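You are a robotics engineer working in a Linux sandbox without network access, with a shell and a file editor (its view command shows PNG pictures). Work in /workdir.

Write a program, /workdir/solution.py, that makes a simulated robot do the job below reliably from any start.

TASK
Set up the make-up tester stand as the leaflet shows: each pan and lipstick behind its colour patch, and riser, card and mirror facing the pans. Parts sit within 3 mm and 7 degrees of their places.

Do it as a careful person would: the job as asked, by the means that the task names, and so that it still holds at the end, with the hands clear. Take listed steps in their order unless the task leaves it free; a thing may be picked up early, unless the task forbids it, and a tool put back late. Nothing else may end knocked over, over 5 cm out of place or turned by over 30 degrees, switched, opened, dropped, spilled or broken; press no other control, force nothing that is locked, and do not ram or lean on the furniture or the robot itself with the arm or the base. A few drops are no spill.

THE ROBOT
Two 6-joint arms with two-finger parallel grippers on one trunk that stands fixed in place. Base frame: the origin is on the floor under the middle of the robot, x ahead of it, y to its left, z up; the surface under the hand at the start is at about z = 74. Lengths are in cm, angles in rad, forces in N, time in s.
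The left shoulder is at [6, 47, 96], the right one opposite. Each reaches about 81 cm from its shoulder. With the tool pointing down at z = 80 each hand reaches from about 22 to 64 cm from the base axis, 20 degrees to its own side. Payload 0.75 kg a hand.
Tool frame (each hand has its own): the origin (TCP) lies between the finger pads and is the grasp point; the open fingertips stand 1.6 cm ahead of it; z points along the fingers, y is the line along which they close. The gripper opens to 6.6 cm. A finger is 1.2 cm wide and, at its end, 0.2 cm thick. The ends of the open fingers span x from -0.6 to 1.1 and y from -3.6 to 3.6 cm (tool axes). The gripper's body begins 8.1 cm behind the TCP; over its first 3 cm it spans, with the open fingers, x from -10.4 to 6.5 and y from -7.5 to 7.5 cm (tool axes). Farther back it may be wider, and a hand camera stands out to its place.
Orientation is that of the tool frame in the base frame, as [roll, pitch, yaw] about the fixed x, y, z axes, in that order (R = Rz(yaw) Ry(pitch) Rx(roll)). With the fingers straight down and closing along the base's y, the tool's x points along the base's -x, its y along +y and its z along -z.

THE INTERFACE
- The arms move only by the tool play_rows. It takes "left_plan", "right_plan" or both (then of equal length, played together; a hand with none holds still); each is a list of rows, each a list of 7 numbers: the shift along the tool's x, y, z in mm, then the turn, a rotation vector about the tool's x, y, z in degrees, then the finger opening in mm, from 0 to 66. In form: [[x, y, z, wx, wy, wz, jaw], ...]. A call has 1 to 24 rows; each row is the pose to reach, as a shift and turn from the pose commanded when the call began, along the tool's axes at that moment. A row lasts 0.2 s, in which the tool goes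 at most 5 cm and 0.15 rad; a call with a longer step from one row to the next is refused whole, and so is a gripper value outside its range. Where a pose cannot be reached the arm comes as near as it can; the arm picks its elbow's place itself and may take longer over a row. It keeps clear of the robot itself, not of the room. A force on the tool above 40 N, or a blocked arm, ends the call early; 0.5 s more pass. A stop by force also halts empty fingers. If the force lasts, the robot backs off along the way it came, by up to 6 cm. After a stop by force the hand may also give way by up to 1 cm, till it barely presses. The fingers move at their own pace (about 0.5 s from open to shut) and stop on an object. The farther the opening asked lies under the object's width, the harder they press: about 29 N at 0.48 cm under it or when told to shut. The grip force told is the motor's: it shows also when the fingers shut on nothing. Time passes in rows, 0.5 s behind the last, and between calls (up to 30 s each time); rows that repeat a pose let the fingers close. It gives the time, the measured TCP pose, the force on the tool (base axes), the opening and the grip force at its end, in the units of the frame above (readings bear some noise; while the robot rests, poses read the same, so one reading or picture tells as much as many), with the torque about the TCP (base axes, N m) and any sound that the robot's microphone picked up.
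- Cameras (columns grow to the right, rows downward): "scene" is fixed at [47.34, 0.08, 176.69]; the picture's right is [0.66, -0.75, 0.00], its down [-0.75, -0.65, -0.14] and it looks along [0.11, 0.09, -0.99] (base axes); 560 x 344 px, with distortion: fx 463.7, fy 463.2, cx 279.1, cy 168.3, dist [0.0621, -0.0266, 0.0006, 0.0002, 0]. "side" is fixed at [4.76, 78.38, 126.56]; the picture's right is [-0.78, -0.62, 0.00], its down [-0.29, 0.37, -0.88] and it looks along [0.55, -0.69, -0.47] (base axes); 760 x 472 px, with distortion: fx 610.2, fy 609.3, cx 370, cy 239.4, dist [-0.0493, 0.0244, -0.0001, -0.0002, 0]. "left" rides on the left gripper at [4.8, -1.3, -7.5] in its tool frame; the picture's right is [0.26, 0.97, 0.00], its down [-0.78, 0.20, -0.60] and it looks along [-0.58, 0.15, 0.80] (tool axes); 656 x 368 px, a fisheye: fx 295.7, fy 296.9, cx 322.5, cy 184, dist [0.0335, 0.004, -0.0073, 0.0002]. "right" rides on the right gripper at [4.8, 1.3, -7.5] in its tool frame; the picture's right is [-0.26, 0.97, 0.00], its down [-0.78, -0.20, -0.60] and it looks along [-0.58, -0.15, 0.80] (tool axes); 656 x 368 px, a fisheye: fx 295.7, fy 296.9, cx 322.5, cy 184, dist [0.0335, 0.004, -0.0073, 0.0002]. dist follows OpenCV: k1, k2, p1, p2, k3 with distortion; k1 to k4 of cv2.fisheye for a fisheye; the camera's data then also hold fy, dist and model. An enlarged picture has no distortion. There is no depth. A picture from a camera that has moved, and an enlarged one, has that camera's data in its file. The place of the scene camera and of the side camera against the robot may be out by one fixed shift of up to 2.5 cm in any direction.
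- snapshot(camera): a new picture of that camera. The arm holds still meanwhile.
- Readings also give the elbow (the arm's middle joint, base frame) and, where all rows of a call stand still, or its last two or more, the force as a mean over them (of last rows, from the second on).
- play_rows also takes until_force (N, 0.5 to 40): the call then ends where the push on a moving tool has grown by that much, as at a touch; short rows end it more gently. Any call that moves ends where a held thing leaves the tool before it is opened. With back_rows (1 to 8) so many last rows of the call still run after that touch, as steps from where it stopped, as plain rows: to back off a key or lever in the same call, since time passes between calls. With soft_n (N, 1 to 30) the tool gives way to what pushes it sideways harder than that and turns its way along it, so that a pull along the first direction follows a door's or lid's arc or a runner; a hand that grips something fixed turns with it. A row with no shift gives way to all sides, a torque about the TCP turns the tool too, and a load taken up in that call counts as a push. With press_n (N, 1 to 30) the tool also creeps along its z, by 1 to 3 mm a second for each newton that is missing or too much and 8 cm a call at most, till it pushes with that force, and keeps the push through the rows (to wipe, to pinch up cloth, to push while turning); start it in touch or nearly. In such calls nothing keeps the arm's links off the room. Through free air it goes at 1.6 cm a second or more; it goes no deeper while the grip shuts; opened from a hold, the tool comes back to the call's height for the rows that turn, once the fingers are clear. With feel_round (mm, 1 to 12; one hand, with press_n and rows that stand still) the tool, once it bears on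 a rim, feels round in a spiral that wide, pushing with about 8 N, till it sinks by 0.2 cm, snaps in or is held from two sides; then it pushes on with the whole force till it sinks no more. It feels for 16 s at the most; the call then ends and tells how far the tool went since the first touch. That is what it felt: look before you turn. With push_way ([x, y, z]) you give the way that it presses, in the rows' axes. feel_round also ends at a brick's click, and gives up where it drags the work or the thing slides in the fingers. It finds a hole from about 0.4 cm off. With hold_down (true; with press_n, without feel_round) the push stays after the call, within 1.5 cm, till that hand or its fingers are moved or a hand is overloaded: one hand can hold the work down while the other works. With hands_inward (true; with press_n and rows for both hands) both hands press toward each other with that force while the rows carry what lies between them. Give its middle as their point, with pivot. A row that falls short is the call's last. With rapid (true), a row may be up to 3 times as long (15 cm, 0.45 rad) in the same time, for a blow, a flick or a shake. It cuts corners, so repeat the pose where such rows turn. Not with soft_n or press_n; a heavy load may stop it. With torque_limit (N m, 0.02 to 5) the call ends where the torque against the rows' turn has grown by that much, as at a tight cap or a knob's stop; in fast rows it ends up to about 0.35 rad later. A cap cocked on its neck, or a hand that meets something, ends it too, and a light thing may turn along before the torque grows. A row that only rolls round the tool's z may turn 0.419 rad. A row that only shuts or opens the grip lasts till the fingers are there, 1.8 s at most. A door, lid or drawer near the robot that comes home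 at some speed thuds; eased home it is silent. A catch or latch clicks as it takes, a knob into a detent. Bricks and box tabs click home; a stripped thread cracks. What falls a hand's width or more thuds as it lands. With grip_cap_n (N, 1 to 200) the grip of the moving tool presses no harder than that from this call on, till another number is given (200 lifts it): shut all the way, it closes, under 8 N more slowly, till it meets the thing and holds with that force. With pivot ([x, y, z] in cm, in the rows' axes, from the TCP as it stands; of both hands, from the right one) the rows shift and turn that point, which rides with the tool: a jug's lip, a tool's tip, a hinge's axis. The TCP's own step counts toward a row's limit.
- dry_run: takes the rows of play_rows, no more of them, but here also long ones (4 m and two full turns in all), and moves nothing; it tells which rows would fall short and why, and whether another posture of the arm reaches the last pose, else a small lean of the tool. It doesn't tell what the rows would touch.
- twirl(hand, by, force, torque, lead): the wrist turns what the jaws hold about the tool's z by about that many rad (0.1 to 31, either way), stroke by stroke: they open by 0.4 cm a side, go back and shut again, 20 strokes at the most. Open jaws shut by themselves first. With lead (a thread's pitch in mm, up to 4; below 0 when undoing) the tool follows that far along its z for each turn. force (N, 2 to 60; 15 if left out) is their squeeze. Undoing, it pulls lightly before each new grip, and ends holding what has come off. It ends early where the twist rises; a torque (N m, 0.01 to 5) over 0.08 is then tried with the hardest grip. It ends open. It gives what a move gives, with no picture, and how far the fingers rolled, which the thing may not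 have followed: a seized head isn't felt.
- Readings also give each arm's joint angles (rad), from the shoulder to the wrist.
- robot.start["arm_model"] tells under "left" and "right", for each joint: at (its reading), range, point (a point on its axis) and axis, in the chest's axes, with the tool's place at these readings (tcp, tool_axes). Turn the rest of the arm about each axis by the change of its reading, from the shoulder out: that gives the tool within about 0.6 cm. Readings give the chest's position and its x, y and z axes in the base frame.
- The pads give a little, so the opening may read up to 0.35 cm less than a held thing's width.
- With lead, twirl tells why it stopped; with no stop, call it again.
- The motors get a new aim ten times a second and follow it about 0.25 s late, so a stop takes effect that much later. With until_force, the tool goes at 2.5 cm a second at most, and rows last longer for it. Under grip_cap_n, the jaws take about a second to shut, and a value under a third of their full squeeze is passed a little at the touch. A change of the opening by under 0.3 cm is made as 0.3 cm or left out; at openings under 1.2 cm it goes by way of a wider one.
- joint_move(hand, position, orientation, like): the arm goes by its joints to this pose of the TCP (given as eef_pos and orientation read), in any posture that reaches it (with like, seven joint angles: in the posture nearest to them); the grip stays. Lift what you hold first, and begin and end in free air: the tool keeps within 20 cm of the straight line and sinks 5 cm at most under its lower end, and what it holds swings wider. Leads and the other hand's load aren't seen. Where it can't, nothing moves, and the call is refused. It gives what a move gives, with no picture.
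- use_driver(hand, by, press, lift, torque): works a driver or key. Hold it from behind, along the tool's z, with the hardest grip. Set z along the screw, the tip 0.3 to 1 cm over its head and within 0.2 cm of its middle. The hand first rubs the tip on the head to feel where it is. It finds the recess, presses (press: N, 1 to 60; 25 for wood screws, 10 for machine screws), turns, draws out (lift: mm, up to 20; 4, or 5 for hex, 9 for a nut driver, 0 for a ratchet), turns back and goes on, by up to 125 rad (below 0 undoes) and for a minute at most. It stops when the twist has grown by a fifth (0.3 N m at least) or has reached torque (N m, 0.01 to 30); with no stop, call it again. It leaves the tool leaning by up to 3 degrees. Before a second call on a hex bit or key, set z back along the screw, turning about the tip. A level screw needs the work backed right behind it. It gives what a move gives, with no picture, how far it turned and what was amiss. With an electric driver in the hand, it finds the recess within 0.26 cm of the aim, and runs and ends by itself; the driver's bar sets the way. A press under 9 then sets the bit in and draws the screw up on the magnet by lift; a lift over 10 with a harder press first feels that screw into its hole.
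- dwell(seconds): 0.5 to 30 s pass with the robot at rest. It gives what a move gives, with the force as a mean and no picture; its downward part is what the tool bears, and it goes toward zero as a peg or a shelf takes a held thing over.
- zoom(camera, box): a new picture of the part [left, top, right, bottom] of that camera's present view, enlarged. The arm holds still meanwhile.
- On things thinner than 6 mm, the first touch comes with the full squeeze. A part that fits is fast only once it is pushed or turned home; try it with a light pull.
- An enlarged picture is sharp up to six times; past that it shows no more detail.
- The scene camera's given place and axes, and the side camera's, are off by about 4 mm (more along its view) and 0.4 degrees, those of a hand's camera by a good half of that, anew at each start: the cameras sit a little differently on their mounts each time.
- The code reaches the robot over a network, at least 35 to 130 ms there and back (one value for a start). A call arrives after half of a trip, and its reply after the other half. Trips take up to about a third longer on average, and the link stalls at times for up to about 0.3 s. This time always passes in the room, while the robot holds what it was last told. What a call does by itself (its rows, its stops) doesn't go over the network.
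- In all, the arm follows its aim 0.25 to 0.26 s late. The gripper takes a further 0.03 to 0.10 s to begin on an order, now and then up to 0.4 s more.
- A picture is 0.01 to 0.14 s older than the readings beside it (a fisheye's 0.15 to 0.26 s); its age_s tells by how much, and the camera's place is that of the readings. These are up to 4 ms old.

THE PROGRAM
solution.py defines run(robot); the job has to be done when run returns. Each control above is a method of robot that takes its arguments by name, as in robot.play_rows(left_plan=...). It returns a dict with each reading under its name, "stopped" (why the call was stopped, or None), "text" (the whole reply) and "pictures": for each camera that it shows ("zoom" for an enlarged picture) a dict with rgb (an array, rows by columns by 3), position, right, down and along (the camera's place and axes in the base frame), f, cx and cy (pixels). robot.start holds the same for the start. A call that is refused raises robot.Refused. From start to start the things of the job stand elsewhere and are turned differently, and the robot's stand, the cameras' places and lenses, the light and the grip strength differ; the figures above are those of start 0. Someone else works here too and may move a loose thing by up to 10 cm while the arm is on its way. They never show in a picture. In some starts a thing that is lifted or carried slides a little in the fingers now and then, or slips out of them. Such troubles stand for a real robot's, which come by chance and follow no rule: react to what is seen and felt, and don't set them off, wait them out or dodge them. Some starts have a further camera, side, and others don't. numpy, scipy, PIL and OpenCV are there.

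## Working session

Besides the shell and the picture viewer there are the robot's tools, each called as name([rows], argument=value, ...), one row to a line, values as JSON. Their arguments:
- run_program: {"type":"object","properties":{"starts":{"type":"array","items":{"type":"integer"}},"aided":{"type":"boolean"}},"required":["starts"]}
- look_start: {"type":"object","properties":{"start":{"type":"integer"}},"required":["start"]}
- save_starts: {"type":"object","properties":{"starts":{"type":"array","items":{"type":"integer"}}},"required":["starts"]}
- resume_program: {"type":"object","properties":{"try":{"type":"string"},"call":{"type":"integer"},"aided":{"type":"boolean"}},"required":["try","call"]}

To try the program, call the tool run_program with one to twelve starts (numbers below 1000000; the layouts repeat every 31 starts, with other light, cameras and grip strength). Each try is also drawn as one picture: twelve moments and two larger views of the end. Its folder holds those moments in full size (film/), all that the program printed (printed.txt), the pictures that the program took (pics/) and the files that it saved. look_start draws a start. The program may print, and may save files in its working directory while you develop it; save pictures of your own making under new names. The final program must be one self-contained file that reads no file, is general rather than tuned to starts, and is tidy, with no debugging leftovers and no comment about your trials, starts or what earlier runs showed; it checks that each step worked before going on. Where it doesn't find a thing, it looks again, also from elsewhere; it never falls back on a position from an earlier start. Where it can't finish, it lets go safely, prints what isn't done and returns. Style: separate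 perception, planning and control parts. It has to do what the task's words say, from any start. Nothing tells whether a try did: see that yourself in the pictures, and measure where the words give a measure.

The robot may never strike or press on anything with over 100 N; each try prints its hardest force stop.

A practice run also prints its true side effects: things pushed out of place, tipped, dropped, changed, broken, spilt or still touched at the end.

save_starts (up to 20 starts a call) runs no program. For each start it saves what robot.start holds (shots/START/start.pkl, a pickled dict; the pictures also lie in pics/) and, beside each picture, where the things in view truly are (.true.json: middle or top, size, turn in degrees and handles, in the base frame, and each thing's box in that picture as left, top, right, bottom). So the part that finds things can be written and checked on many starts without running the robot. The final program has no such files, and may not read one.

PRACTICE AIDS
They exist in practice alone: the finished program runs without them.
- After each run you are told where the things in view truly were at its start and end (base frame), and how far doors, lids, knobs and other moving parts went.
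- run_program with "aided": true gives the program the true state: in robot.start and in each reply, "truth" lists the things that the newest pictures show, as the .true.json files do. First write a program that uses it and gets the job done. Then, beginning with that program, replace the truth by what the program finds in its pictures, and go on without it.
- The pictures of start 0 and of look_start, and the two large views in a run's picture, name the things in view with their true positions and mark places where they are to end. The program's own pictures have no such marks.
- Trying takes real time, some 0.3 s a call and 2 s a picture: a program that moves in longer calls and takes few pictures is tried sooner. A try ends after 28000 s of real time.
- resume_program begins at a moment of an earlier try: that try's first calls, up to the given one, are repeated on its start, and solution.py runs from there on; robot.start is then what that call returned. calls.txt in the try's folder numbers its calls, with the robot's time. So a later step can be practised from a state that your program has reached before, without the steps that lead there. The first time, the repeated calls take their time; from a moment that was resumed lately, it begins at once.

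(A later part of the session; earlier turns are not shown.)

```bash
cd /workdir; ls; ls src tmp runs; cat build.py
```

```text
build.py
pics
runs
shots
solution.py
src
start0
tmp
runs:
003_start0
004_start0
005_start0
006_start21
006_start22
007_start0
008_start1
008_start29
009_start2
009_start3
010_start2
011_start2
012_start12
012_start16
012_start22
012_start25
012_start29
012_start7

src:
p00_head.py
p10_geometry.py
p20_parts.py
p25_things.py
p30_vision.py
p35_survey.py
p40_kinematics.py

tmp:
D.pkl
__pycache__
arm0.py
b1.py
b2.py
bundle0.pkl
bundle1.pkl
c1.py
c2.py
dbg.py
e1.pkl
e1.py
e2.py
e3.pkl
e3.py
e4.pkl
e4.py
e5.py
ex.py
f1.py
geo.py
k1.py
kin.py
m.png
mont.py
rect.py
rect2.py
s1.py
s2.py
s3.py
s4.py
s5.py
scenes0.png
scenes1.png
scenes2.png
sol.py
import glob,sys
src=''.join(open(f).read() for f in sorted(glob.glob('/workdir/src/p*.py')))
open(sys.argv[1] if len(sys.argv)>1 else '/workdir/tmp/sol.py','w').write(src.rstrip()+'\n')
```

```bash
cd /workdir; cat src/p00_head.py src/p10_geometry.py src/p20_parts.py
```

```text
"""Sets up the make-up tester stand in the order of its leaflet."""
import functools
import itertools
import math
from dataclasses import dataclass, field

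import cv2
import numpy as np
from scipy.optimize import linear_sum_assignment
from scipy.spatial import ConvexHull
from scipy.spatial.transform import Rotation

TABLE_Z = 74.0

# Colour of a top face under white balance, then the range of shading that it shows.
COLOURS = {
    'table': ((0.39, 0.57, 0.58), 0.25, 1.3),
    'white': ((1.00, 1.00, 1.00), 0.4, 1.7),
    'black': ((0.20, 0.21, 0.21), 0.1, 1.4),
    'brass': ((0.95, 0.78, 0.36), 0.3, 1.5),
    'wood': ((0.85, 0.65, 0.42), 0.25, 1.2),
    'blue': ((0.26, 0.43, 0.77), 0.3, 1.3),
    'brown': ((0.50, 0.34, 0.24), 0.3, 1.3),
    'gold': ((0.92, 0.75, 0.30), 0.3, 1.3),
    'green': ((0.30, 0.63, 0.36), 0.3, 1.3),
    'grey': ((0.49, 0.51, 0.53), 0.3, 1.3),
    'orange': ((0.96, 0.55, 0.25), 0.3, 1.3),
    'pink': ((0.96, 0.65, 0.77), 0.3, 1.3),
    'purple': ((0.52, 0.33, 0.70), 0.3, 1.3),
    'red': ((0.80, 0.22, 0.24), 0.3, 1.3),
    'rose': ((0.92, 0.50, 0.68), 0.3, 1.3),
    'card': ((0.95, 0.72, 0.82), 0.35, 1.2),
    'petrol': ((0.20, 0.50, 0.52), 0.25, 1.2),
    'hair': ((0.42, 0.33, 0.27), 0.3, 1.3),
}
COLOUR_INDEX = {name: index for index, name in enumerate(COLOURS)}


# ---------------------------------------------------------------------------
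# Geometry: poses are 4 x 4 matrices, lengths are in cm
# ---------------------------------------------------------------------------

def rigid(rotation=None, shift=(0, 0, 0)):
    pose = np.eye(4)
    if rotation is not None:
        pose[:3, :3] = rotation
    pose[:3, 3] = shift
    return pose


def rotation_of(vector):
    return cv2.Rodrigues(np.asarray(vector, float))[0]


def vector_of(rotation):
    return Rotation.from_matrix(rotation[:3, :3]).as_rotvec()


def shifted(x=0.0, y=0.0, z=0.0):
    return rigid(None, (x, y, z))


def turned(axis, degrees):
    return rigid(rotation_of(np.eye(3)['xyz'.index(axis)] * np.radians(degrees)))


def standing(x, y, yaw, z=TABLE_Z):
    return shifted(x, y, z) @ turned('z', yaw)


def inverse(pose):
    return rigid(pose[:3, :3].T, -pose[:3, :3].T @ pose[:3, 3])


def carry(pose, points):
    return np.asarray(points, float) @ pose[:3, :3].T + pose[:3, 3]


def twist(six):
    """The pose with the shift six[:3] and the rotation vector six[3:]."""
    return rigid(rotation_of(six[3:]), six[:3])


def six_of(pose):
    return np.r_[pose[:3, 3], vector_of(pose)]


def between(start, end, share):
    turn = rotation_of(share * vector_of(start[:3, :3].T @ end[:3, :3]))
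    return rigid(start[:3, :3] @ turn, start[:3, 3] + share * (end[:3, 3] - start[:3, 3]))


def yaw_of(pose):
    return np.degrees(np.arctan2(pose[1, 0] - pose[0, 1], pose[0, 0] + pose[1, 1]))


def lean_of(pose):
    return np.degrees(np.arccos(np.clip(pose[2, 2], -1, 1)))


def wrapped(degrees, period=360):
    return (degrees + period / 2) % period - period / 2


def length(vectors):
    return np.linalg.norm(vectors, axis=-1)


def unit(vectors):
    return vectors / np.maximum(length(vectors), 1e-9)[..., None]


class Solid:
    """A convex body of one colour."""

    def __init__(self, colour, points, outlined=True):
        self.colour, self.outlined = colour, outlined
        self.points = np.asarray(points, float)
        self.hull = ConvexHull(self.points)
        self.planes = np.unique(self.hull.equations.round(6) + 0.0, axis=0)

    def moved(self, pose):
        return Solid(self.colour, carry(pose, self.points), self.outlined)

    def edges(self):
        """Each edge as its two ends and the normals of its two faces."""
        normals = self.hull.equations[:, :3]
        for face, neighbours in enumerate(self.hull.neighbors):
            for corner, other in enumerate(neighbours):
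                if other > face and normals[face] @ normals[other] < 0.9999:
                    ends = self.points[np.delete(self.hull.simplices[face], corner)]
                    yield ends[0], ends[1], normals[face], normals[other]


def block(colour, width, depth, low, high, at=(0, 0), outlined=True):
    corners = [(at[0] + a * width / 2, at[1] + b * depth / 2, z)
               for a in (-1, 1) for b in (-1, 1) for z in (low, high)]
    return Solid(colour, corners, outlined)


def circle(radius, sides=20):
    angles = np.arange(sides) * 2 * np.pi / sides
    return radius * np.column_stack([np.cos(angles), np.sin(angles)])


def lathed(colour, profile, at=(0, 0), outlined=True):
    """A round body about an upright axis; profile lists (radius, height)."""
    return Solid(colour, [(*(point + at), z) for radius, z in profile for point in circle(radius)], outlined)


def rectangle(width, depth):
    return np.array([(-1, -1), (1, -1), (1, 1), (-1, 1)]) * (width / 2, depth / 2)


class Mark:
    """A flat convex outline on a face: a print or a hole. It lies in the x-y plane of its pose."""

    def __init__(self, colour, ground, outline, pose):
        self.colour, self.ground = colour, ground
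        self.points = carry(pose, np.column_stack([outline, np.zeros(len(outline))]))
        self.outline, self.pose, self.normal = outline, pose, pose[:3, 2]

    def moved(self, pose):
        return Mark(self.colour, self.ground, self.outline, pose @ self.pose)


class Shape:
    """Solids and marks, with points sampled along all their edges."""

    def __init__(self, solids, marks=(), step=0.25):
        self.solids, self.marks = list(solids), list(marks)
        rows = []
        for solid in self.solids:
            if solid.outlined:
                rows += [(*edge, solid.colour, None) for edge in solid.edges()]
        for mark in self.marks:
            for start, end in zip(mark.points, np.roll(mark.points, -1, axis=0)):
                outward = unit(np.cross(end - start, mark.normal))
                rows.append((start, end, mark.normal, outward, mark.colour, mark.ground))
        samples = []
        for start, end, first, second, colour, ground in rows:
            count = max(1, round(length(end - start) / step))
            for share in (np.arange(count) + 0.5) / count:
                samples.append([*(start + share * (end - start)), *unit(end - start), *first, *second,
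                                COLOUR_INDEX[colour], COLOUR_INDEX.get(ground, -1)])
        samples = np.array(samples).reshape(-1, 14)
        self.edge_points, self.edge_ways, self.first, self.second = np.split(samples[:, :12], 4, axis=1)
        self.inner, self.outer = samples[:, 12:].T.astype(int)
        self.points = np.vstack([solid.points for solid in self.solids])
        low, high = self.points.min(0), self.points.max(0)
        self.middle, self.radius = (low + high) / 2, length(high - low) / 2
        self.planes = np.vstack([solid.planes for solid in self.solids])
        self.first_planes = np.cumsum([0, *(len(solid.planes) for solid in self.solids[:-1])])

    def probes(self):
        """The corners, and points about half a centimetre apart along all edges."""
        points = np.vstack([self.points, *(np.linspace(start, end, int(length(end - start) / 0.5) + 2)
                                           for solid in self.solids for start, end, _, _ in solid.edges())])
        return points[np.unique(np.round(points / 0.3), axis=0, return_index=True)[1]]

    def first_hit(self, origin, rays):
        """How far along each ray (of unit length) the shape is met, and the colour there."""
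        depth, colour = np.full(len(rays), np.inf), np.full(len(rays), -1)
        along = rays @ (self.middle - origin)
        near = np.flatnonzero(length(self.middle - origin) ** 2 - along ** 2 < self.radius ** 2)
        for solid in self.solids if len(near) else ():
            slope = rays[near] @ solid.planes[:, :3].T
            slope[np.abs(slope) < 1e-12] = 1e-12
            reach = -(solid.planes[:, :3] @ origin + solid.planes[:, 3]) / slope
            entry = np.where(slope < 0, reach, 0).max(1)
            hit = (entry > 0) & (entry < np.where(slope > 0, reach, np.inf).min(1)) & (entry < depth[near])
            depth[near[hit]], colour[near[hit]] = entry[hit], COLOUR_INDEX[solid.colour]
        for mark in self.marks if len(near) else ():
            height = (origin - mark.points[0]) @ mark.normal
            if height > 0:
                reach = height / np.maximum(-rays[near] @ mark.normal, 1e-9)
                inward = np.cross(mark.normal, np.roll(mark.points, -1, axis=0) - mark.points)
                inside = (origin + reach[:, None] * rays[near]) @ inward.T > (mark.points * inward).sum(1)
                colour[near[inside.all(1) & (np.abs(reach - depth[near]) < 0.05)]] = COLOUR_INDEX[mark.colour]
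        return depth, colour

    def distance(self, points):
        """A lower bound of the least distance of the points from the shape; below 0 if one is inside."""
        heights = self.planes[:, :3] @ points.T + self.planes[:, 3:]
        return np.maximum.reduceat(heights, self.first_planes).min()


def gap_between(shape, pose, other, other_pose, within=3.0):
    """About the gap between two bodies, as far as it is less than within."""
    relative = inverse(other_pose) @ pose
    middle = carry(relative, shape.middle[None])
    if length(middle[0] - other.middle) > shape.radius + other.radius + within \
            or other.distance(middle) > shape.radius + within:
        return within
    gap = min(within, other.distance(carry(relative, shape.probes)))
    if gap < other.radius:
        gap = min(gap, shape.distance(carry(inverse(relative), other.probes)))
    return gap


# ---------------------------------------------------------------------------
# The kit. A part's x runs to the right and its y to the back, as seen from its front.
# ---------------------------------------------------------------------------

PLATE_TOP = 1.6
COLUMNS = (-9.5, -5.5, -1.5, 2.5)
PAN_ROWS = ((-1.1, ('pink', 'purple', 'blue', 'green')), (-5.6, ('grey', 'gold', 'orange', 'brown')))
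LIPSTICK_ROW = ('red', 'rose', 'orange', 'purple')
RISER_AT, SLOT_AT, SOCKET_AT = (-3.5, 3.5), (-3.5, 7.0), (8.6, 3.6)
BIG_TUBE_AT, SMALL_TUBE_AT = (6.8, -4.8), (10.3, -2.2)


def base_shape():
    solids = [block('white', 24, 16.4, 0.2, PLATE_TOP), block('white', 13, 1.5, PLATE_TOP, 3.0, SLOT_AT),
              block('brass', 2.35, 2.35, PLATE_TOP, 3.57, SOCKET_AT),
              lathed('brass', [(0.94, PLATE_TOP), (0.94, 4.2)], BIG_TUBE_AT),
              lathed('brass', [(0.74, PLATE_TOP), (0.74, 4.2)], SMALL_TUBE_AT)]
    solids += [lathed('brass', [(0.35, PLATE_TOP), (0.35, 2.2), (0.2, 2.4)], (RISER_AT[0] + side, RISER_AT[1]))
               for side in (-6, 6)]
    marks = [Mark(colour, 'white', rectangle(2.4, 0.55), shifted(x, y - 1.9, PLATE_TOP + 0.005))
             for y, colours in PAN_ROWS for x, colour in zip(COLUMNS, colours)]
    return Shape(solids, marks)


def pan_shape(colour):
    return Shape([block(colour, 2.67, 2.67, 0, 1.45)], step=0.12)


def lipstick_shape(colour):
    return Shape([block(colour, 1.86, 1.86, 0, 4.14), lathed('brass', [(0.735, 4.14), (0.735, 5.55)]),
                  lathed(colour, [(0.61, 5.55), (0.61, 6.3), (0.43, 7.0), (0.15, 7.3)])], step=0.15)


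def riser_shape():
    marks = [Mark(colour, 'black', rectangle(2.03, 1.15), shifted(x - RISER_AT[0], -1.705, 1.75) @ turned('x', 90))
             for x, colour in zip(COLUMNS, LIPSTICK_ROW)]
    return Shape([block('black', 16, 3.4, 0, 2.78)], marks)


def card_shape():
    return Shape([block('card', 12, 0.3, 0, 13.4)])


def mirror_shape():
    disc = [(x, side * 0.325, 9.9 + z) for side in (-1, 1) for x, z in circle(2.88, 32)]
    return Shape([block('brass', 0.8, 0.8, 0, 7.05), Solid('brass', disc)], step=0.15)


def big_brush_shape():
    return Shape([lathed('pink', [(0.6, 0), (0.6, 7.8)]), lathed('brass', [(0.64, 7.8), (0.64, 9.8)]),
                  lathed('hair', [(0.64, 9.8), (1.14, 10.6), (1.27, 11.5), (1.0, 12.4), (0.3, 12.9)])], step=0.15)


def slim_brush_shape():
    return Shape([lathed('petrol', [(0.38, 0), (0.38, 8.8)]), lathed('brass', [(0.43, 8.8), (0.43, 10.8)]),
                  lathed('hair', [(0.43, 10.8), (0.47, 11.6), (0.15, 12.5)])], step=0.15)


def holder_shape():
    return Shape([block('wood', 15.6, 3.96, 0, 3.0)])


def foot_shape():
    return Shape([block('wood', 10, 4, 0, 0.6), block('wood', 10, 1.6, 0.6, 2.4)])


def leaflet_shape():
    return Shape([block('white', 42, 0.3, 0, 31.2, (0, 0.15)).moved(turned('x', -15))], step=0.6)


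TABLE = (Shape([block('table', 200, 200, -3, 0, outlined=False)]), shifted(50, 0, TABLE_Z))
WALL = Shape([block('white', 120, 2, 0, 60, (0, 14.5), False)])
TRUNK = (Shape([block('black', 34, 130, 0, 11, outlined=False)]), shifted(2, 0, TABLE_Z))
FOREARM = Shape([block('black', 5.5, 5.5, -26, 2.5, outlined=False)])
FINGERTIP = np.array([0.38, 0.0, 1.7])


@functools.lru_cache(maxsize=2)
def palm_shape(side):
    """The gripper without its fingers, in the tool's axes; side is the sign of the camera's y."""
    return Shape([block('black', 5.4, 15, -11, -8.1, (0.15, 0), False),
                  block('black', 2.8, 2.8, -9.7, -6.9, (5.3, 1.4 * side), False),
                  block('black', 5.6, 6, -14, -8.1, (-7.8, 0), False),
                  block('black', 10, 6, -14, -10, (-2, 0), False), block('black', 6, 6, -22, -11, outlined=False)])


@functools.lru_cache(maxsize=64)
def finger_shape(opening):
    """Both fingers in the tool's axes; only their wedges are outlined."""
    solids = []
    for side in (-1, 1):
        wedge = [(x, y, 1.7) for x in (-0.12, 0.88) for y in (0.027, 0.196)]
        wedge += [(x, y, -3.5) for x in (-1.22, 1.98) for y in (0.497, 2.27)]
        root = [(x, y, z) for x, z in ((-1.3, -3.4), (2.1, -3.4), (-2.2, -4.2), (2.95, -4.2), (-2.2, -8.1), (2.4, -8.1),
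                                       (2.95, -5.4)) for y in (0.49, 2.55)]
        solids += [Solid('black', [(x, side * (opening / 2 + y), z) for x, y, z in corners], corners is wedge)
                   for corners in (wedge, root)]
    return Shape(solids, step=0.15)
```

```bash
cd /workdir; cat src/p25_things.py src/p30_vision.py
```

```text
class Thing:
    """Something in the room. It lies at offset from its parent: another thing, an arm, or None for the world."""

    def __init__(self, name, shape, period=360, parent=None, offset=None):
        self.name, self.shape, self.period = name, shape, period
        self.parent, self.offset = parent, offset

    @property
    def pose(self):
        if self.parent is None:
            return self.offset
        return None if self.parent.pose is None else self.parent.pose @ self.offset

    def put(self, pose, parent=None):
        self.parent, self.offset = parent, pose if parent is None else inverse(parent.pose) @ pose

    @property
    def turns(self):
        """The turns after which it looks the same."""
        return [turned('z', yaw) for yaw in range(0, 360, self.period)]


@dataclass(eq=False)
class Grasp:
    """A pose of the tool in a part's axes, and the part's width there."""
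    pose: np.ndarray
    width: float
    cost: float


def grasp_at(tip, heading, tilt, width, cost):
    """The fingertips at tip, closing across heading and pointing along it by tilt from straight down."""
    pose = shifted(*tip) @ turned('z', heading) @ turned('y', 180 - tilt) @ shifted(*-FINGERTIP)
    return Grasp(pose, width, cost)


def low_grasps(height, width, tilts, best_tilt, headings=(0,)):
    """Grasps on a part's upright axis with the fingers' lowest corner at height."""
    return [grasp_at((0, 0, height + 0.5 * abs(math.sin(math.radians(tilt)))), heading, tilt, width,
                     abs(tilt - best_tilt) / 40 + 0.5 * (tilt < 0)) for heading in headings for tilt in tilts]


def card_grasps():
    return [grasp_at((x, 0, z), heading, tilt, 0.3, abs(x) / 12 + (11.5 - z) / 10 + abs(tilt) / 120)
            for x in (-4.5, -2.5, 0, 2.5, 4.5) for z in (11.5, 9) for heading in (0, 180) for tilt in range(-90, 91, 15)]


def mirror_grasps():
    on_stem = [grasp_at((0, 0, z), heading, tilt, 0.8, abs(tilt - 45) / 60 + abs(z - 5) / 5)
               for z in (4, 5, 6) for heading in (0, 90, 180, 270) for tilt in (-75, -60, -45, *range(35, 90, 7))]
    on_disc = [grasp_at(carry(turned('z', heading) @ turned('y', -tilt), (0, 0, 0.8)) + (0, 0, 9.9), heading, tilt,
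                        0.65, 0.5 + abs(tilt) / 120) for heading in (0, 180) for tilt in range(-90, 91, 15)]
    return on_stem + on_disc


def brush_grasps(width):
    return [grasp_at((0, 0, z), 0, tilt, width, abs(tilt - 40) / 60 + abs(z - 5) / 6 + 0.5 * (tilt < 0))
            for z in (4, 5, 6, 7.3) for tilt in (-60, -45, *range(30, 80, 6))]


class Part(Thing):
    """A thing that belongs at seat in its host's axes, sunk in by depth."""

    def __init__(self, name, shape, period, host, seat, depth, grasps, stand=None, stand_seat=None):
        super().__init__(name, shape, period, stand, stand_seat)
        self.host, self.seat, self.depth, self.grasps = host, seat, depth, grasps
        self.stands_alone = stand is None

    @property
    def goal(self):
        return self.host.pose @ self.seat

    @property
    def seated(self):
        return self.parent is self.host


class Scene:
    """All things of the job, with the parts in the leaflet's order."""

    def __init__(self):
        base, holder, foot = Thing('base', base_shape()), Thing('holder', holder_shape()), Thing('foot', foot_shape())
        pans = [Part(f'{colour} pan', pan_shape(colour), 90, base, shifted(x, y, PLATE_TOP - 0.5), 0.5,
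                     low_grasps(0.62, 2.67, range(-25, 41, 5), 15))
                for y, colours in PAN_ROWS for x, colour in reversed(list(zip(COLUMNS, colours)))]
        riser = Part('riser', riser_shape(), 360, base, shifted(*RISER_AT, PLATE_TOP), 0.8,
                     low_grasps(1.0, 3.4, range(-45, 46, 5), 10, (0, 180)))
        card = Part('card', card_shape(), 360, base, shifted(*SLOT_AT, PLATE_TOP), 1.4, card_grasps(),
                    foot, shifted(0, 0, 0.6))
        lipsticks = [Part(f'{colour} lipstick', lipstick_shape(colour), 90, riser, shifted(x - RISER_AT[0], 0, 0.78), 2.0,
                          low_grasps(2.5, 1.86, range(-40, 61, 5), 25))
                     for x, colour in reversed(list(zip(COLUMNS, LIPSTICK_ROW)))]
        mirror = Part('mirror', mirror_shape(), 360, base, shifted(*SOCKET_AT, PLATE_TOP), 1.97, mirror_grasps(),
                      holder, shifted(4.7, 0, 0.4))
        brushes = [Part('big brush', big_brush_shape(), 18, base, shifted(*BIG_TUBE_AT, PLATE_TOP), 2.6,
                        brush_grasps(1.2), holder, shifted(-5.5, 0, 0.4)),
                   Part('slim brush', slim_brush_shape(), 18, base, shifted(*SMALL_TUBE_AT, PLATE_TOP), 2.6,
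                        brush_grasps(0.76), holder, shifted(-1.0, 0, 0.4))]
        self.base, self.riser, self.leaflet = base, riser, Thing('leaflet', leaflet_shape())
        self.parts = [*pans, riser, card, *lipsticks, mirror, *brushes]
        self.things = [base, self.leaflet, holder, foot, riser, *lipsticks, *pans, card, mirror, *brushes]

    def load(self, thing):
        """All things that sit in this one."""
        return [one for child in self.things if child.parent is thing for one in (child, *self.load(child))]

    def assembly(self, thing):
        """The shape of a thing together with all that sits in it."""
        solids, marks = list(thing.shape.solids), list(thing.shape.marks)
        for child in self.things:
            if child.parent is thing:
                inner = self.assembly(child)
                solids += [solid.moved(child.offset) for solid in inner.solids]
                marks += [mark.moved(child.offset) for mark in inner.marks]
        return thing.shape if len(solids) == len(thing.shape.solids) else Shape(solids, marks)

    def standing(self, without=()):
        """The things whose place is known and that no hand holds."""
        return [thing for thing in self.things if thing not in without and thing.pose is not None
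                and isinstance(thing.parent, (Thing, type(None)))]

    def bodies(self, without=()):
        return [(thing.shape, thing.pose) for thing in self.standing(without)]


# ---------------------------------------------------------------------------
# Perception: pictures, and fitting known shapes to their edges
# ---------------------------------------------------------------------------

PALETTE = np.array([rgb for rgb, _, _ in COLOURS.values()], np.float32)
SHADES = np.array([shades for _, *shades in COLOURS.values()], np.float32)


def colour_misfit(pixels, colour):
    """How unlike each pixel is to any shade of the colour with this index; about 1 at the limit."""
    rgb, shades = PALETTE[colour], SHADES[colour]
    shade = np.clip((pixels * rgb).sum(-1) / (rgb * rgb).sum(-1), shades[..., 0], shades[..., 1])
    return length(pixels - shade[..., None] * rgb) / (0.025 + 0.07 * length(pixels))


def table_balance(rgb):
    """The gains that give the table its known colour, or None if too little of it shows."""
    pixels = cv2.blur(rgb.astype(np.float32), (5, 5))[::3, ::3].reshape(-1, 3)
    red, green, blue = pixels.T
    table = (green > 1.22 * red) & (blue > 1.17 * red) & (green > 35) & (np.abs(green - blue) < 0.16 * green)
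    if table.mean() < 0.04:
        return None
    lit = pixels[table & (green >= np.percentile(green[table], 30))]
    return PALETTE[COLOUR_INDEX['table']] / np.median(lit, axis=0)


class View:
    """A picture with its lens; pose leads from the camera's axes to the world's."""

    def __init__(self, picture, fallback_gains=None):
        axes = np.column_stack([picture['right'], picture['down'], picture['along']])
        self.told_pose = rigid(Rotation.from_matrix(axes).as_matrix(), picture['position'])
        self.pose = self.told_pose
        self.focal = np.array([picture['f'], picture.get('fy', picture['f'])])
        self.centre = np.array([picture['cx'], picture['cy']])
        self.fisheye = picture.get('model') == 'fisheye'
        self.dist = np.array(picture.get('dist', np.zeros(5)))
        self.rgb = picture['rgb']
        self.size = np.array(self.rgb.shape[1::-1])
        self.gains = table_balance(self.rgb)
        if self.gains is None:
            self.gains = fallback_gains if fallback_gains is not None else 1 / np.percentile(self.rgb, 90)
        self.image = (self.rgb * self.gains).astype(np.float32)
        self.smooth = cv2.GaussianBlur(self.image, (0, 0), 1.0)
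        self.maps = {}

    def lens(self, points):
        """Pixels of points given in the camera's axes."""
        flat, depth = points[..., :2], points[..., 2]
        if self.fisheye:
            angle = np.arctan2(length(flat), depth)
            bent = angle * np.polyval([*self.dist[::-1], 1], np.minimum(angle, 1.4) ** 2)
            return unit(flat) * bent[..., None] * self.focal + self.centre
        flat = flat / np.maximum(depth, 1e-3)[..., None]
        k1, k2, _, _, k3 = self.dist
        scale = np.polyval([k3, k2, k1, 1], np.minimum((flat ** 2).sum(-1), 1.5))
        return flat * scale[..., None] * self.focal + self.centre

    def pixels(self, points):
        return self.lens(carry(inverse(self.pose), points))

    def shows(self, pixels, margin=3):
        inside = ((pixels >= margin) & (pixels < self.size - margin)).all(-1)
        return inside & (length(pixels - self.centre) < 1.08 * self.focal[0]) if self.fisheye else inside

    def sample(self, pixels, image=None):
        """The colours at an array of pixels."""
        image = self.smooth if image is None else image
        flat = pixels.reshape(-1, 2).astype(np.float32)
        padded = np.resize(flat, (len(flat) // 1024 + 1, 1024, 2)) if len(flat) else np.zeros((1, 1, 2), np.float32)
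        values = cv2.remap(image, padded, None, cv2.INTER_LINEAR, borderMode=cv2.BORDER_REPLICATE)
        return values.reshape(-1, *image.shape[2:])[:len(flat)].reshape(*pixels.shape[:-1], *image.shape[2:])


def cast(origin, rays, bodies):
    """Depth and colour of what each ray meets among bodies, which lists (shape, pose)."""
    depth, colour = np.full(len(rays), np.inf), np.full(len(rays), -1)
    for shape, pose in bodies:
        hit, its_colour = shape.first_hit(carry(inverse(pose), origin), rays @ pose[:3, :3])
        nearer = hit < depth
        depth[nearer], colour[nearer] = hit[nearer], its_colour[nearer]
    return depth, colour


@dataclass
class Outline:
    """The points of a shape's edges that a view should show, in the shape's own axes."""
    points: np.ndarray
    outward: np.ndarray
    ways: np.ndarray
    inner: np.ndarray
    outer: np.ndarray


def visible_outline(view, shape, pose, others):
    eye = carry(inverse(pose), view.pose[:3, 3])
    sight = unit(shape.edge_points - eye)
    first, second = (sight * shape.first).sum(1), (sight * shape.second).sum(1)
    printed = shape.outer >= 0
    chosen = np.where(printed, first < -0.15, first * second < 0)
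    chosen &= view.shows(view.pixels(carry(pose, shape.edge_points)))
    chosen &= np.abs((sight * shape.edge_ways).sum(1)) < 0.95
    points, ways, sight, printed = shape.edge_points[chosen], shape.edge_ways[chosen], sight[chosen], printed[chosen]
    outward = unit(np.cross(ways, sight))
    away = np.where(printed[:, None], shape.second[chosen], shape.first[chosen] + shape.second[chosen])
    outward *= np.sign((outward * away).sum(1))[:, None]
    reach = length(points - eye)
    rays = [unit(sight + side * outward * 1.5 / view.focal[0]) @ pose[:3, :3].T for side in (0, 1, -1)]
    depth, colour = cast(view.pose[:3, 3], np.vstack(rays), [(shape, pose), *others])
    depth, colour = depth.reshape(3, -1), colour.reshape(3, -1)
    inner = np.where(printed | (colour[2] < 0), shape.inner[chosen], colour[2])
    outer = colour[1]
    keep = (depth[0] > reach - 0.06) & (depth[1:] > reach - 0.6).all(0) & (inner != outer)
    return Outline(points[keep], outward[keep], ways[keep], inner[keep], outer[keep])


def find_edges(view, outline, pose, search):
    """Looks across the outline for the step from its inner to its outer colour.

    Gives the pixels found, the normals there and a weight from 0 to 1 for each.
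    """
    start, ahead, beside = (view.pixels(carry(pose, outline.points + 0.01 * step))
                            for step in (0, outline.ways, outline.outward))
    way = unit(ahead - start)
    normal = way[:, ::-1] * (1, -1)
    normal *= np.sign((normal * (beside - start)).sum(1))[:, None]
    steps = np.arange(-search - 4, search + 5)
    line = start[:, None] + steps[:, None] * normal[:, None]
    profile = np.mean([view.sample(line + side * way[:, None]) for side in (-1.5, 0, 1.5)], axis=0)
    inside = (profile[:, :-8] + profile[:, 1:-7] + profile[:, 2:-6]) / 3
    outside = (profile[:, 8:] + profile[:, 7:-1] + profile[:, 6:-2]) / 3
    step = outside - inside
    slope = ((profile[:, 5:-3] - profile[:, 3:-5]) * unit(step)).sum(-1)
    inner, outer = outline.inner[:, None], outline.outer[:, None]
    known = outer >= 0
    fits_inner, fits_outer = colour_misfit(inside, inner), colour_misfit(outside, outer)
    contrast = length(step) / (0.1 + 0.1 * length(inside + outside))
    score = (np.minimum(contrast, 1) / (1 + (fits_inner / 1.6) ** 4)
             * np.where(known, 0.35 + 0.65 / (1 + (fits_outer / 1.6) ** 4), 0.6)
             / (1 + np.exp(np.clip(3 * (fits_inner - colour_misfit(outside, inner)) + 1.5, -30, 30))))
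    peak = np.zeros_like(slope, bool)
    peak[:, 1:-1] = (slope[:, 1:-1] >= slope[:, :-2]) & (slope[:, 1:-1] > slope[:, 2:])
    score *= peak * view.shows(line[:, 4:-4])
    best = np.argmax(score * np.exp(-0.5 * (steps[4:-4] / search) ** 2), axis=1).clip(1, 2 * search - 1)
    rows = np.arange(len(best))
    before, at, after = (slope[rows, best + side] for side in (-1, 0, 1))
    fraction = np.clip(0.5 * (before - after) / np.minimum(before - 2 * at + after, -1e-6), -0.5, 0.5)
    return start + (steps[4:-4][best] + fraction)[:, None] * normal, normal, score[rows, best]


def spread(x=0.0, y=0.0, z=0.0, rx=0.0, ry=0.0, rz=0.0):
    """How far a pose may be off: columns of shifts (cm) and turns (given in degrees)."""
    sizes = np.r_[x, y, z, np.radians([rx, ry, rz])]
    return np.diag(sizes)[:, sizes > 0]


def moved_spread(columns, frame):
    """A spread given in the axes of frame, in the axes in which frame itself is given."""
    turn = frame[:3, :3] @ columns[3:]
    return np.vstack([frame[:3, :3] @ columns[:3] + np.cross(frame[:3, 3], turn.T).T, turn])


@dataclass
class Fit:
    """A shape's pose, free within spread (its own axes), and how well the picture bears it out."""
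    shape: Shape
    pose: np.ndarray
    spread: np.ndarray = field(default_factory=spread)
    seen: int = 0
    share: float = 0.0
    doubt: np.ndarray = None


def fit_shapes(view, fits, others=(), riders=(), camera_spread=None, searches=(10, 6, 3, 3)):
    """Moves the shapes, and the camera within camera_spread (its own axes), onto the picture's edges.

    others are bodies that stand in the world, riders are bodies given in the camera's axes.
    Gives how far the camera went along the columns of camera_spread, and the covariance of that.
    """
    spreads = [spread() if camera_spread is None else camera_spread, *(fit.spread for fit in fits)]
    bounds = np.cumsum([0, *(columns.shape[1] for columns in spreads)])
    slots = [slice(*pair) for pair in zip(bounds, bounds[1:])]
    origins, state = [view.pose, *(fit.pose for fit in fits)], np.zeros(bounds[-1])
    information = np.eye(len(state))
    for search in searches:
        around = [*others, *((shape, view.pose @ pose) for shape, pose in riders)]
        found = []
        for fit in fits:
            rest = [(other.shape, other.pose) for other in fits if other is not fit]
            outline = visible_outline(view, fit.shape, fit.pose, around + rest)
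            found.append((outline.points, *find_edges(view, outline, fit.pose, search)))
        for tolerance in np.geomspace(0.8 * search, max(0.3 * search, 0.8), 4):
            information, pull = np.eye(len(state)), -state
            for index, (fit, (points, pixels, normal, weight)) in enumerate(zip(fits, found), 1):
                to_camera = inverse(view.pose) @ fit.pose
                seen = carry(to_camera, points)
                miss = ((pixels - view.lens(seen)) * normal).sum(1)
                slope = np.column_stack([((view.lens(seen + 1e-3 * axis) - view.lens(seen)) * normal).sum(1) / 1e-3
                                         for axis in np.eye(3)])
                own_slope = slope @ to_camera[:3, :3]
                jacobian = np.zeros((len(points), len(state)))
                jacobian[:, slots[0]] = -np.hstack([slope, np.cross(seen, slope)]) @ spreads[0]
                jacobian[:, slots[index]] = np.hstack([own_slope, np.cross(points, own_slope)]) @ spreads[index]
                trust = weight / (1 + (miss / tolerance) ** 2) ** 2 / (1.2 * tolerance) ** 2
                information += jacobian.T @ (trust[:, None] * jacobian)
                pull += jacobian.T @ (trust * miss)
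                fit.seen = len(points)
                fit.share = np.mean((weight > 0.2) & (np.abs(miss) < 1.6)) if len(points) else 0.0
            state += np.linalg.solve(information, pull)
            poses = [origin @ twist(columns @ state[slot]) for origin, columns, slot in zip(origins, spreads, slots)]
            view.pose = poses[0]
            for fit, pose in zip(fits, poses[1:]):
                fit.pose = pose
    covariance = np.linalg.inv(information)
    for fit, slot in zip(fits, slots[1:]):
        fit.doubt = np.sqrt(np.diag(fit.spread @ covariance[slot, slot] @ fit.spread.T))
    return state[slots[0]], covariance[slots[0], slots[0]]


def likeness(view, colour):
    """A map from 0 to 1 of where the picture has the colour with this index."""
    if colour not in view.maps:
        view.maps[colour] = 1 / (1 + (colour_misfit(view.smooth, colour) / 1.1) ** 4).astype(np.float32)
    return view.maps[colour]


def slide(view, shape, pose, reach, band, others=()):
    """The best level shift of the shape within reach, judged by the colours just in and outside its outline."""
    outline = visible_outline(view, shape, pose, others)
    if len(outline.points) < 8:
        return 0.0, pose
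    chosen = np.unique(np.linspace(0, len(outline.points) - 1, 90).astype(int))
    offsets = np.linspace(-reach, reach, 2 * int(np.ceil(reach / band)) + 1)
    shifts = np.array([(x, y, 0) for x in offsets for y in offsets])
    middle = carry(pose, shape.middle)
    slips = view.pixels(middle + shifts) - view.pixels(middle)
    total = np.zeros(len(shifts))
    for inner, outer in set(zip(outline.inner[chosen], outline.outer[chosen])):
        group = chosen[(outline.inner[chosen] == inner) & (outline.outer[chosen] == outer)]
        inside, outside = (view.pixels(carry(pose, outline.points[group] + side * outline.outward[group]))
                           + slips[:, None] for side in (-band, band))
        ground = likeness(view, outer if outer >= 0 else COLOUR_INDEX['table'])
        total += (view.sample(inside, likeness(view, inner)) * view.shows(inside)
                  * (1 - view.sample(outside, likeness(view, inner)))
                  * (1 + view.sample(outside, ground)) / 2).sum(1)
    best = np.argmax(total)
    return total[best] / max(len(chosen), 30), shifted(*shifts[best]) @ pose


def scan(view, shape, anchors, yaws, reach, band, others=(), count=4):
    """Where the shape may stand on the table near the anchors: the best few fits, the best first."""
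    colour = likeness(view, COLOUR_INDEX[shape.solids[0].colour])
    probe = np.linspace(-reach - band, reach + band, 17)
    probe = np.array([(x, y, shape.solids[0].points[:, 2].max()) for x in probe for y in probe])
    guesses = []
    for x, y in anchors:
        pixels = view.pixels(probe + (x, y, TABLE_Z))
        if (view.sample(pixels, colour) * view.shows(pixels) > 0.6).sum() >= 3:
            guesses += [slide(view, shape, standing(x, y, yaw), reach, band) for yaw in yaws]
    fits, tried = [], []
    for score, pose in sorted(guesses, key=lambda guess: -guess[0]):
        if len(fits) == count or score < 0.12:
            break
        if all(length(pose[:2, 3] - old[:2, 3]) > 1.5 or abs(wrapped(yaw_of(pose) - yaw_of(old))) > 25 for old in tried):
            tried.append(pose)
            fits.append(Fit(shape, pose, spread(1, 1, rz=15)))
            fit_shapes(view, fits[-1:], others, searches=(8, 5, 3, 3))
    return sorted(fits, key=lambda fit: -fit.share * min(fit.seen, 20))



def stitched(whole, tiles):
    """One picture from enlarged pictures of a fixed camera, each exposed like the one that shows the whole."""
    focal = max(tile['f'] for tile in tiles)
    scale = focal / whole['f']
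    centre, size = scale * np.array([whole['cx'], whole['cy']]), (scale * np.array(whole['rgb'].shape[1::-1])).astype(int)

    def warped(picture, image):
        factor = focal / picture['f']
        shift = centre - factor * np.array([picture['cx'], picture['cy']])
        return cv2.warpAffine(image, np.column_stack([factor * np.eye(2), shift]), size)

    rgb = warped(whole, whole['rgb'].astype(np.float32))
    for tile in tiles:
        covered = warped(tile, np.pad(np.ones(np.subtract(tile['rgb'].shape[:2], 6), np.uint8), 3)) > 0
        if covered.any():
            pixels = warped(tile, tile['rgb'].astype(np.float32))[covered]
            rgb[covered] = pixels * np.median(rgb[covered][::7] / (pixels[::7] + 0.5), axis=0)
    return {**whole, 'rgb': rgb, 'f': focal, 'fy': focal, 'cx': centre[0], 'cy': centre[1]}
```

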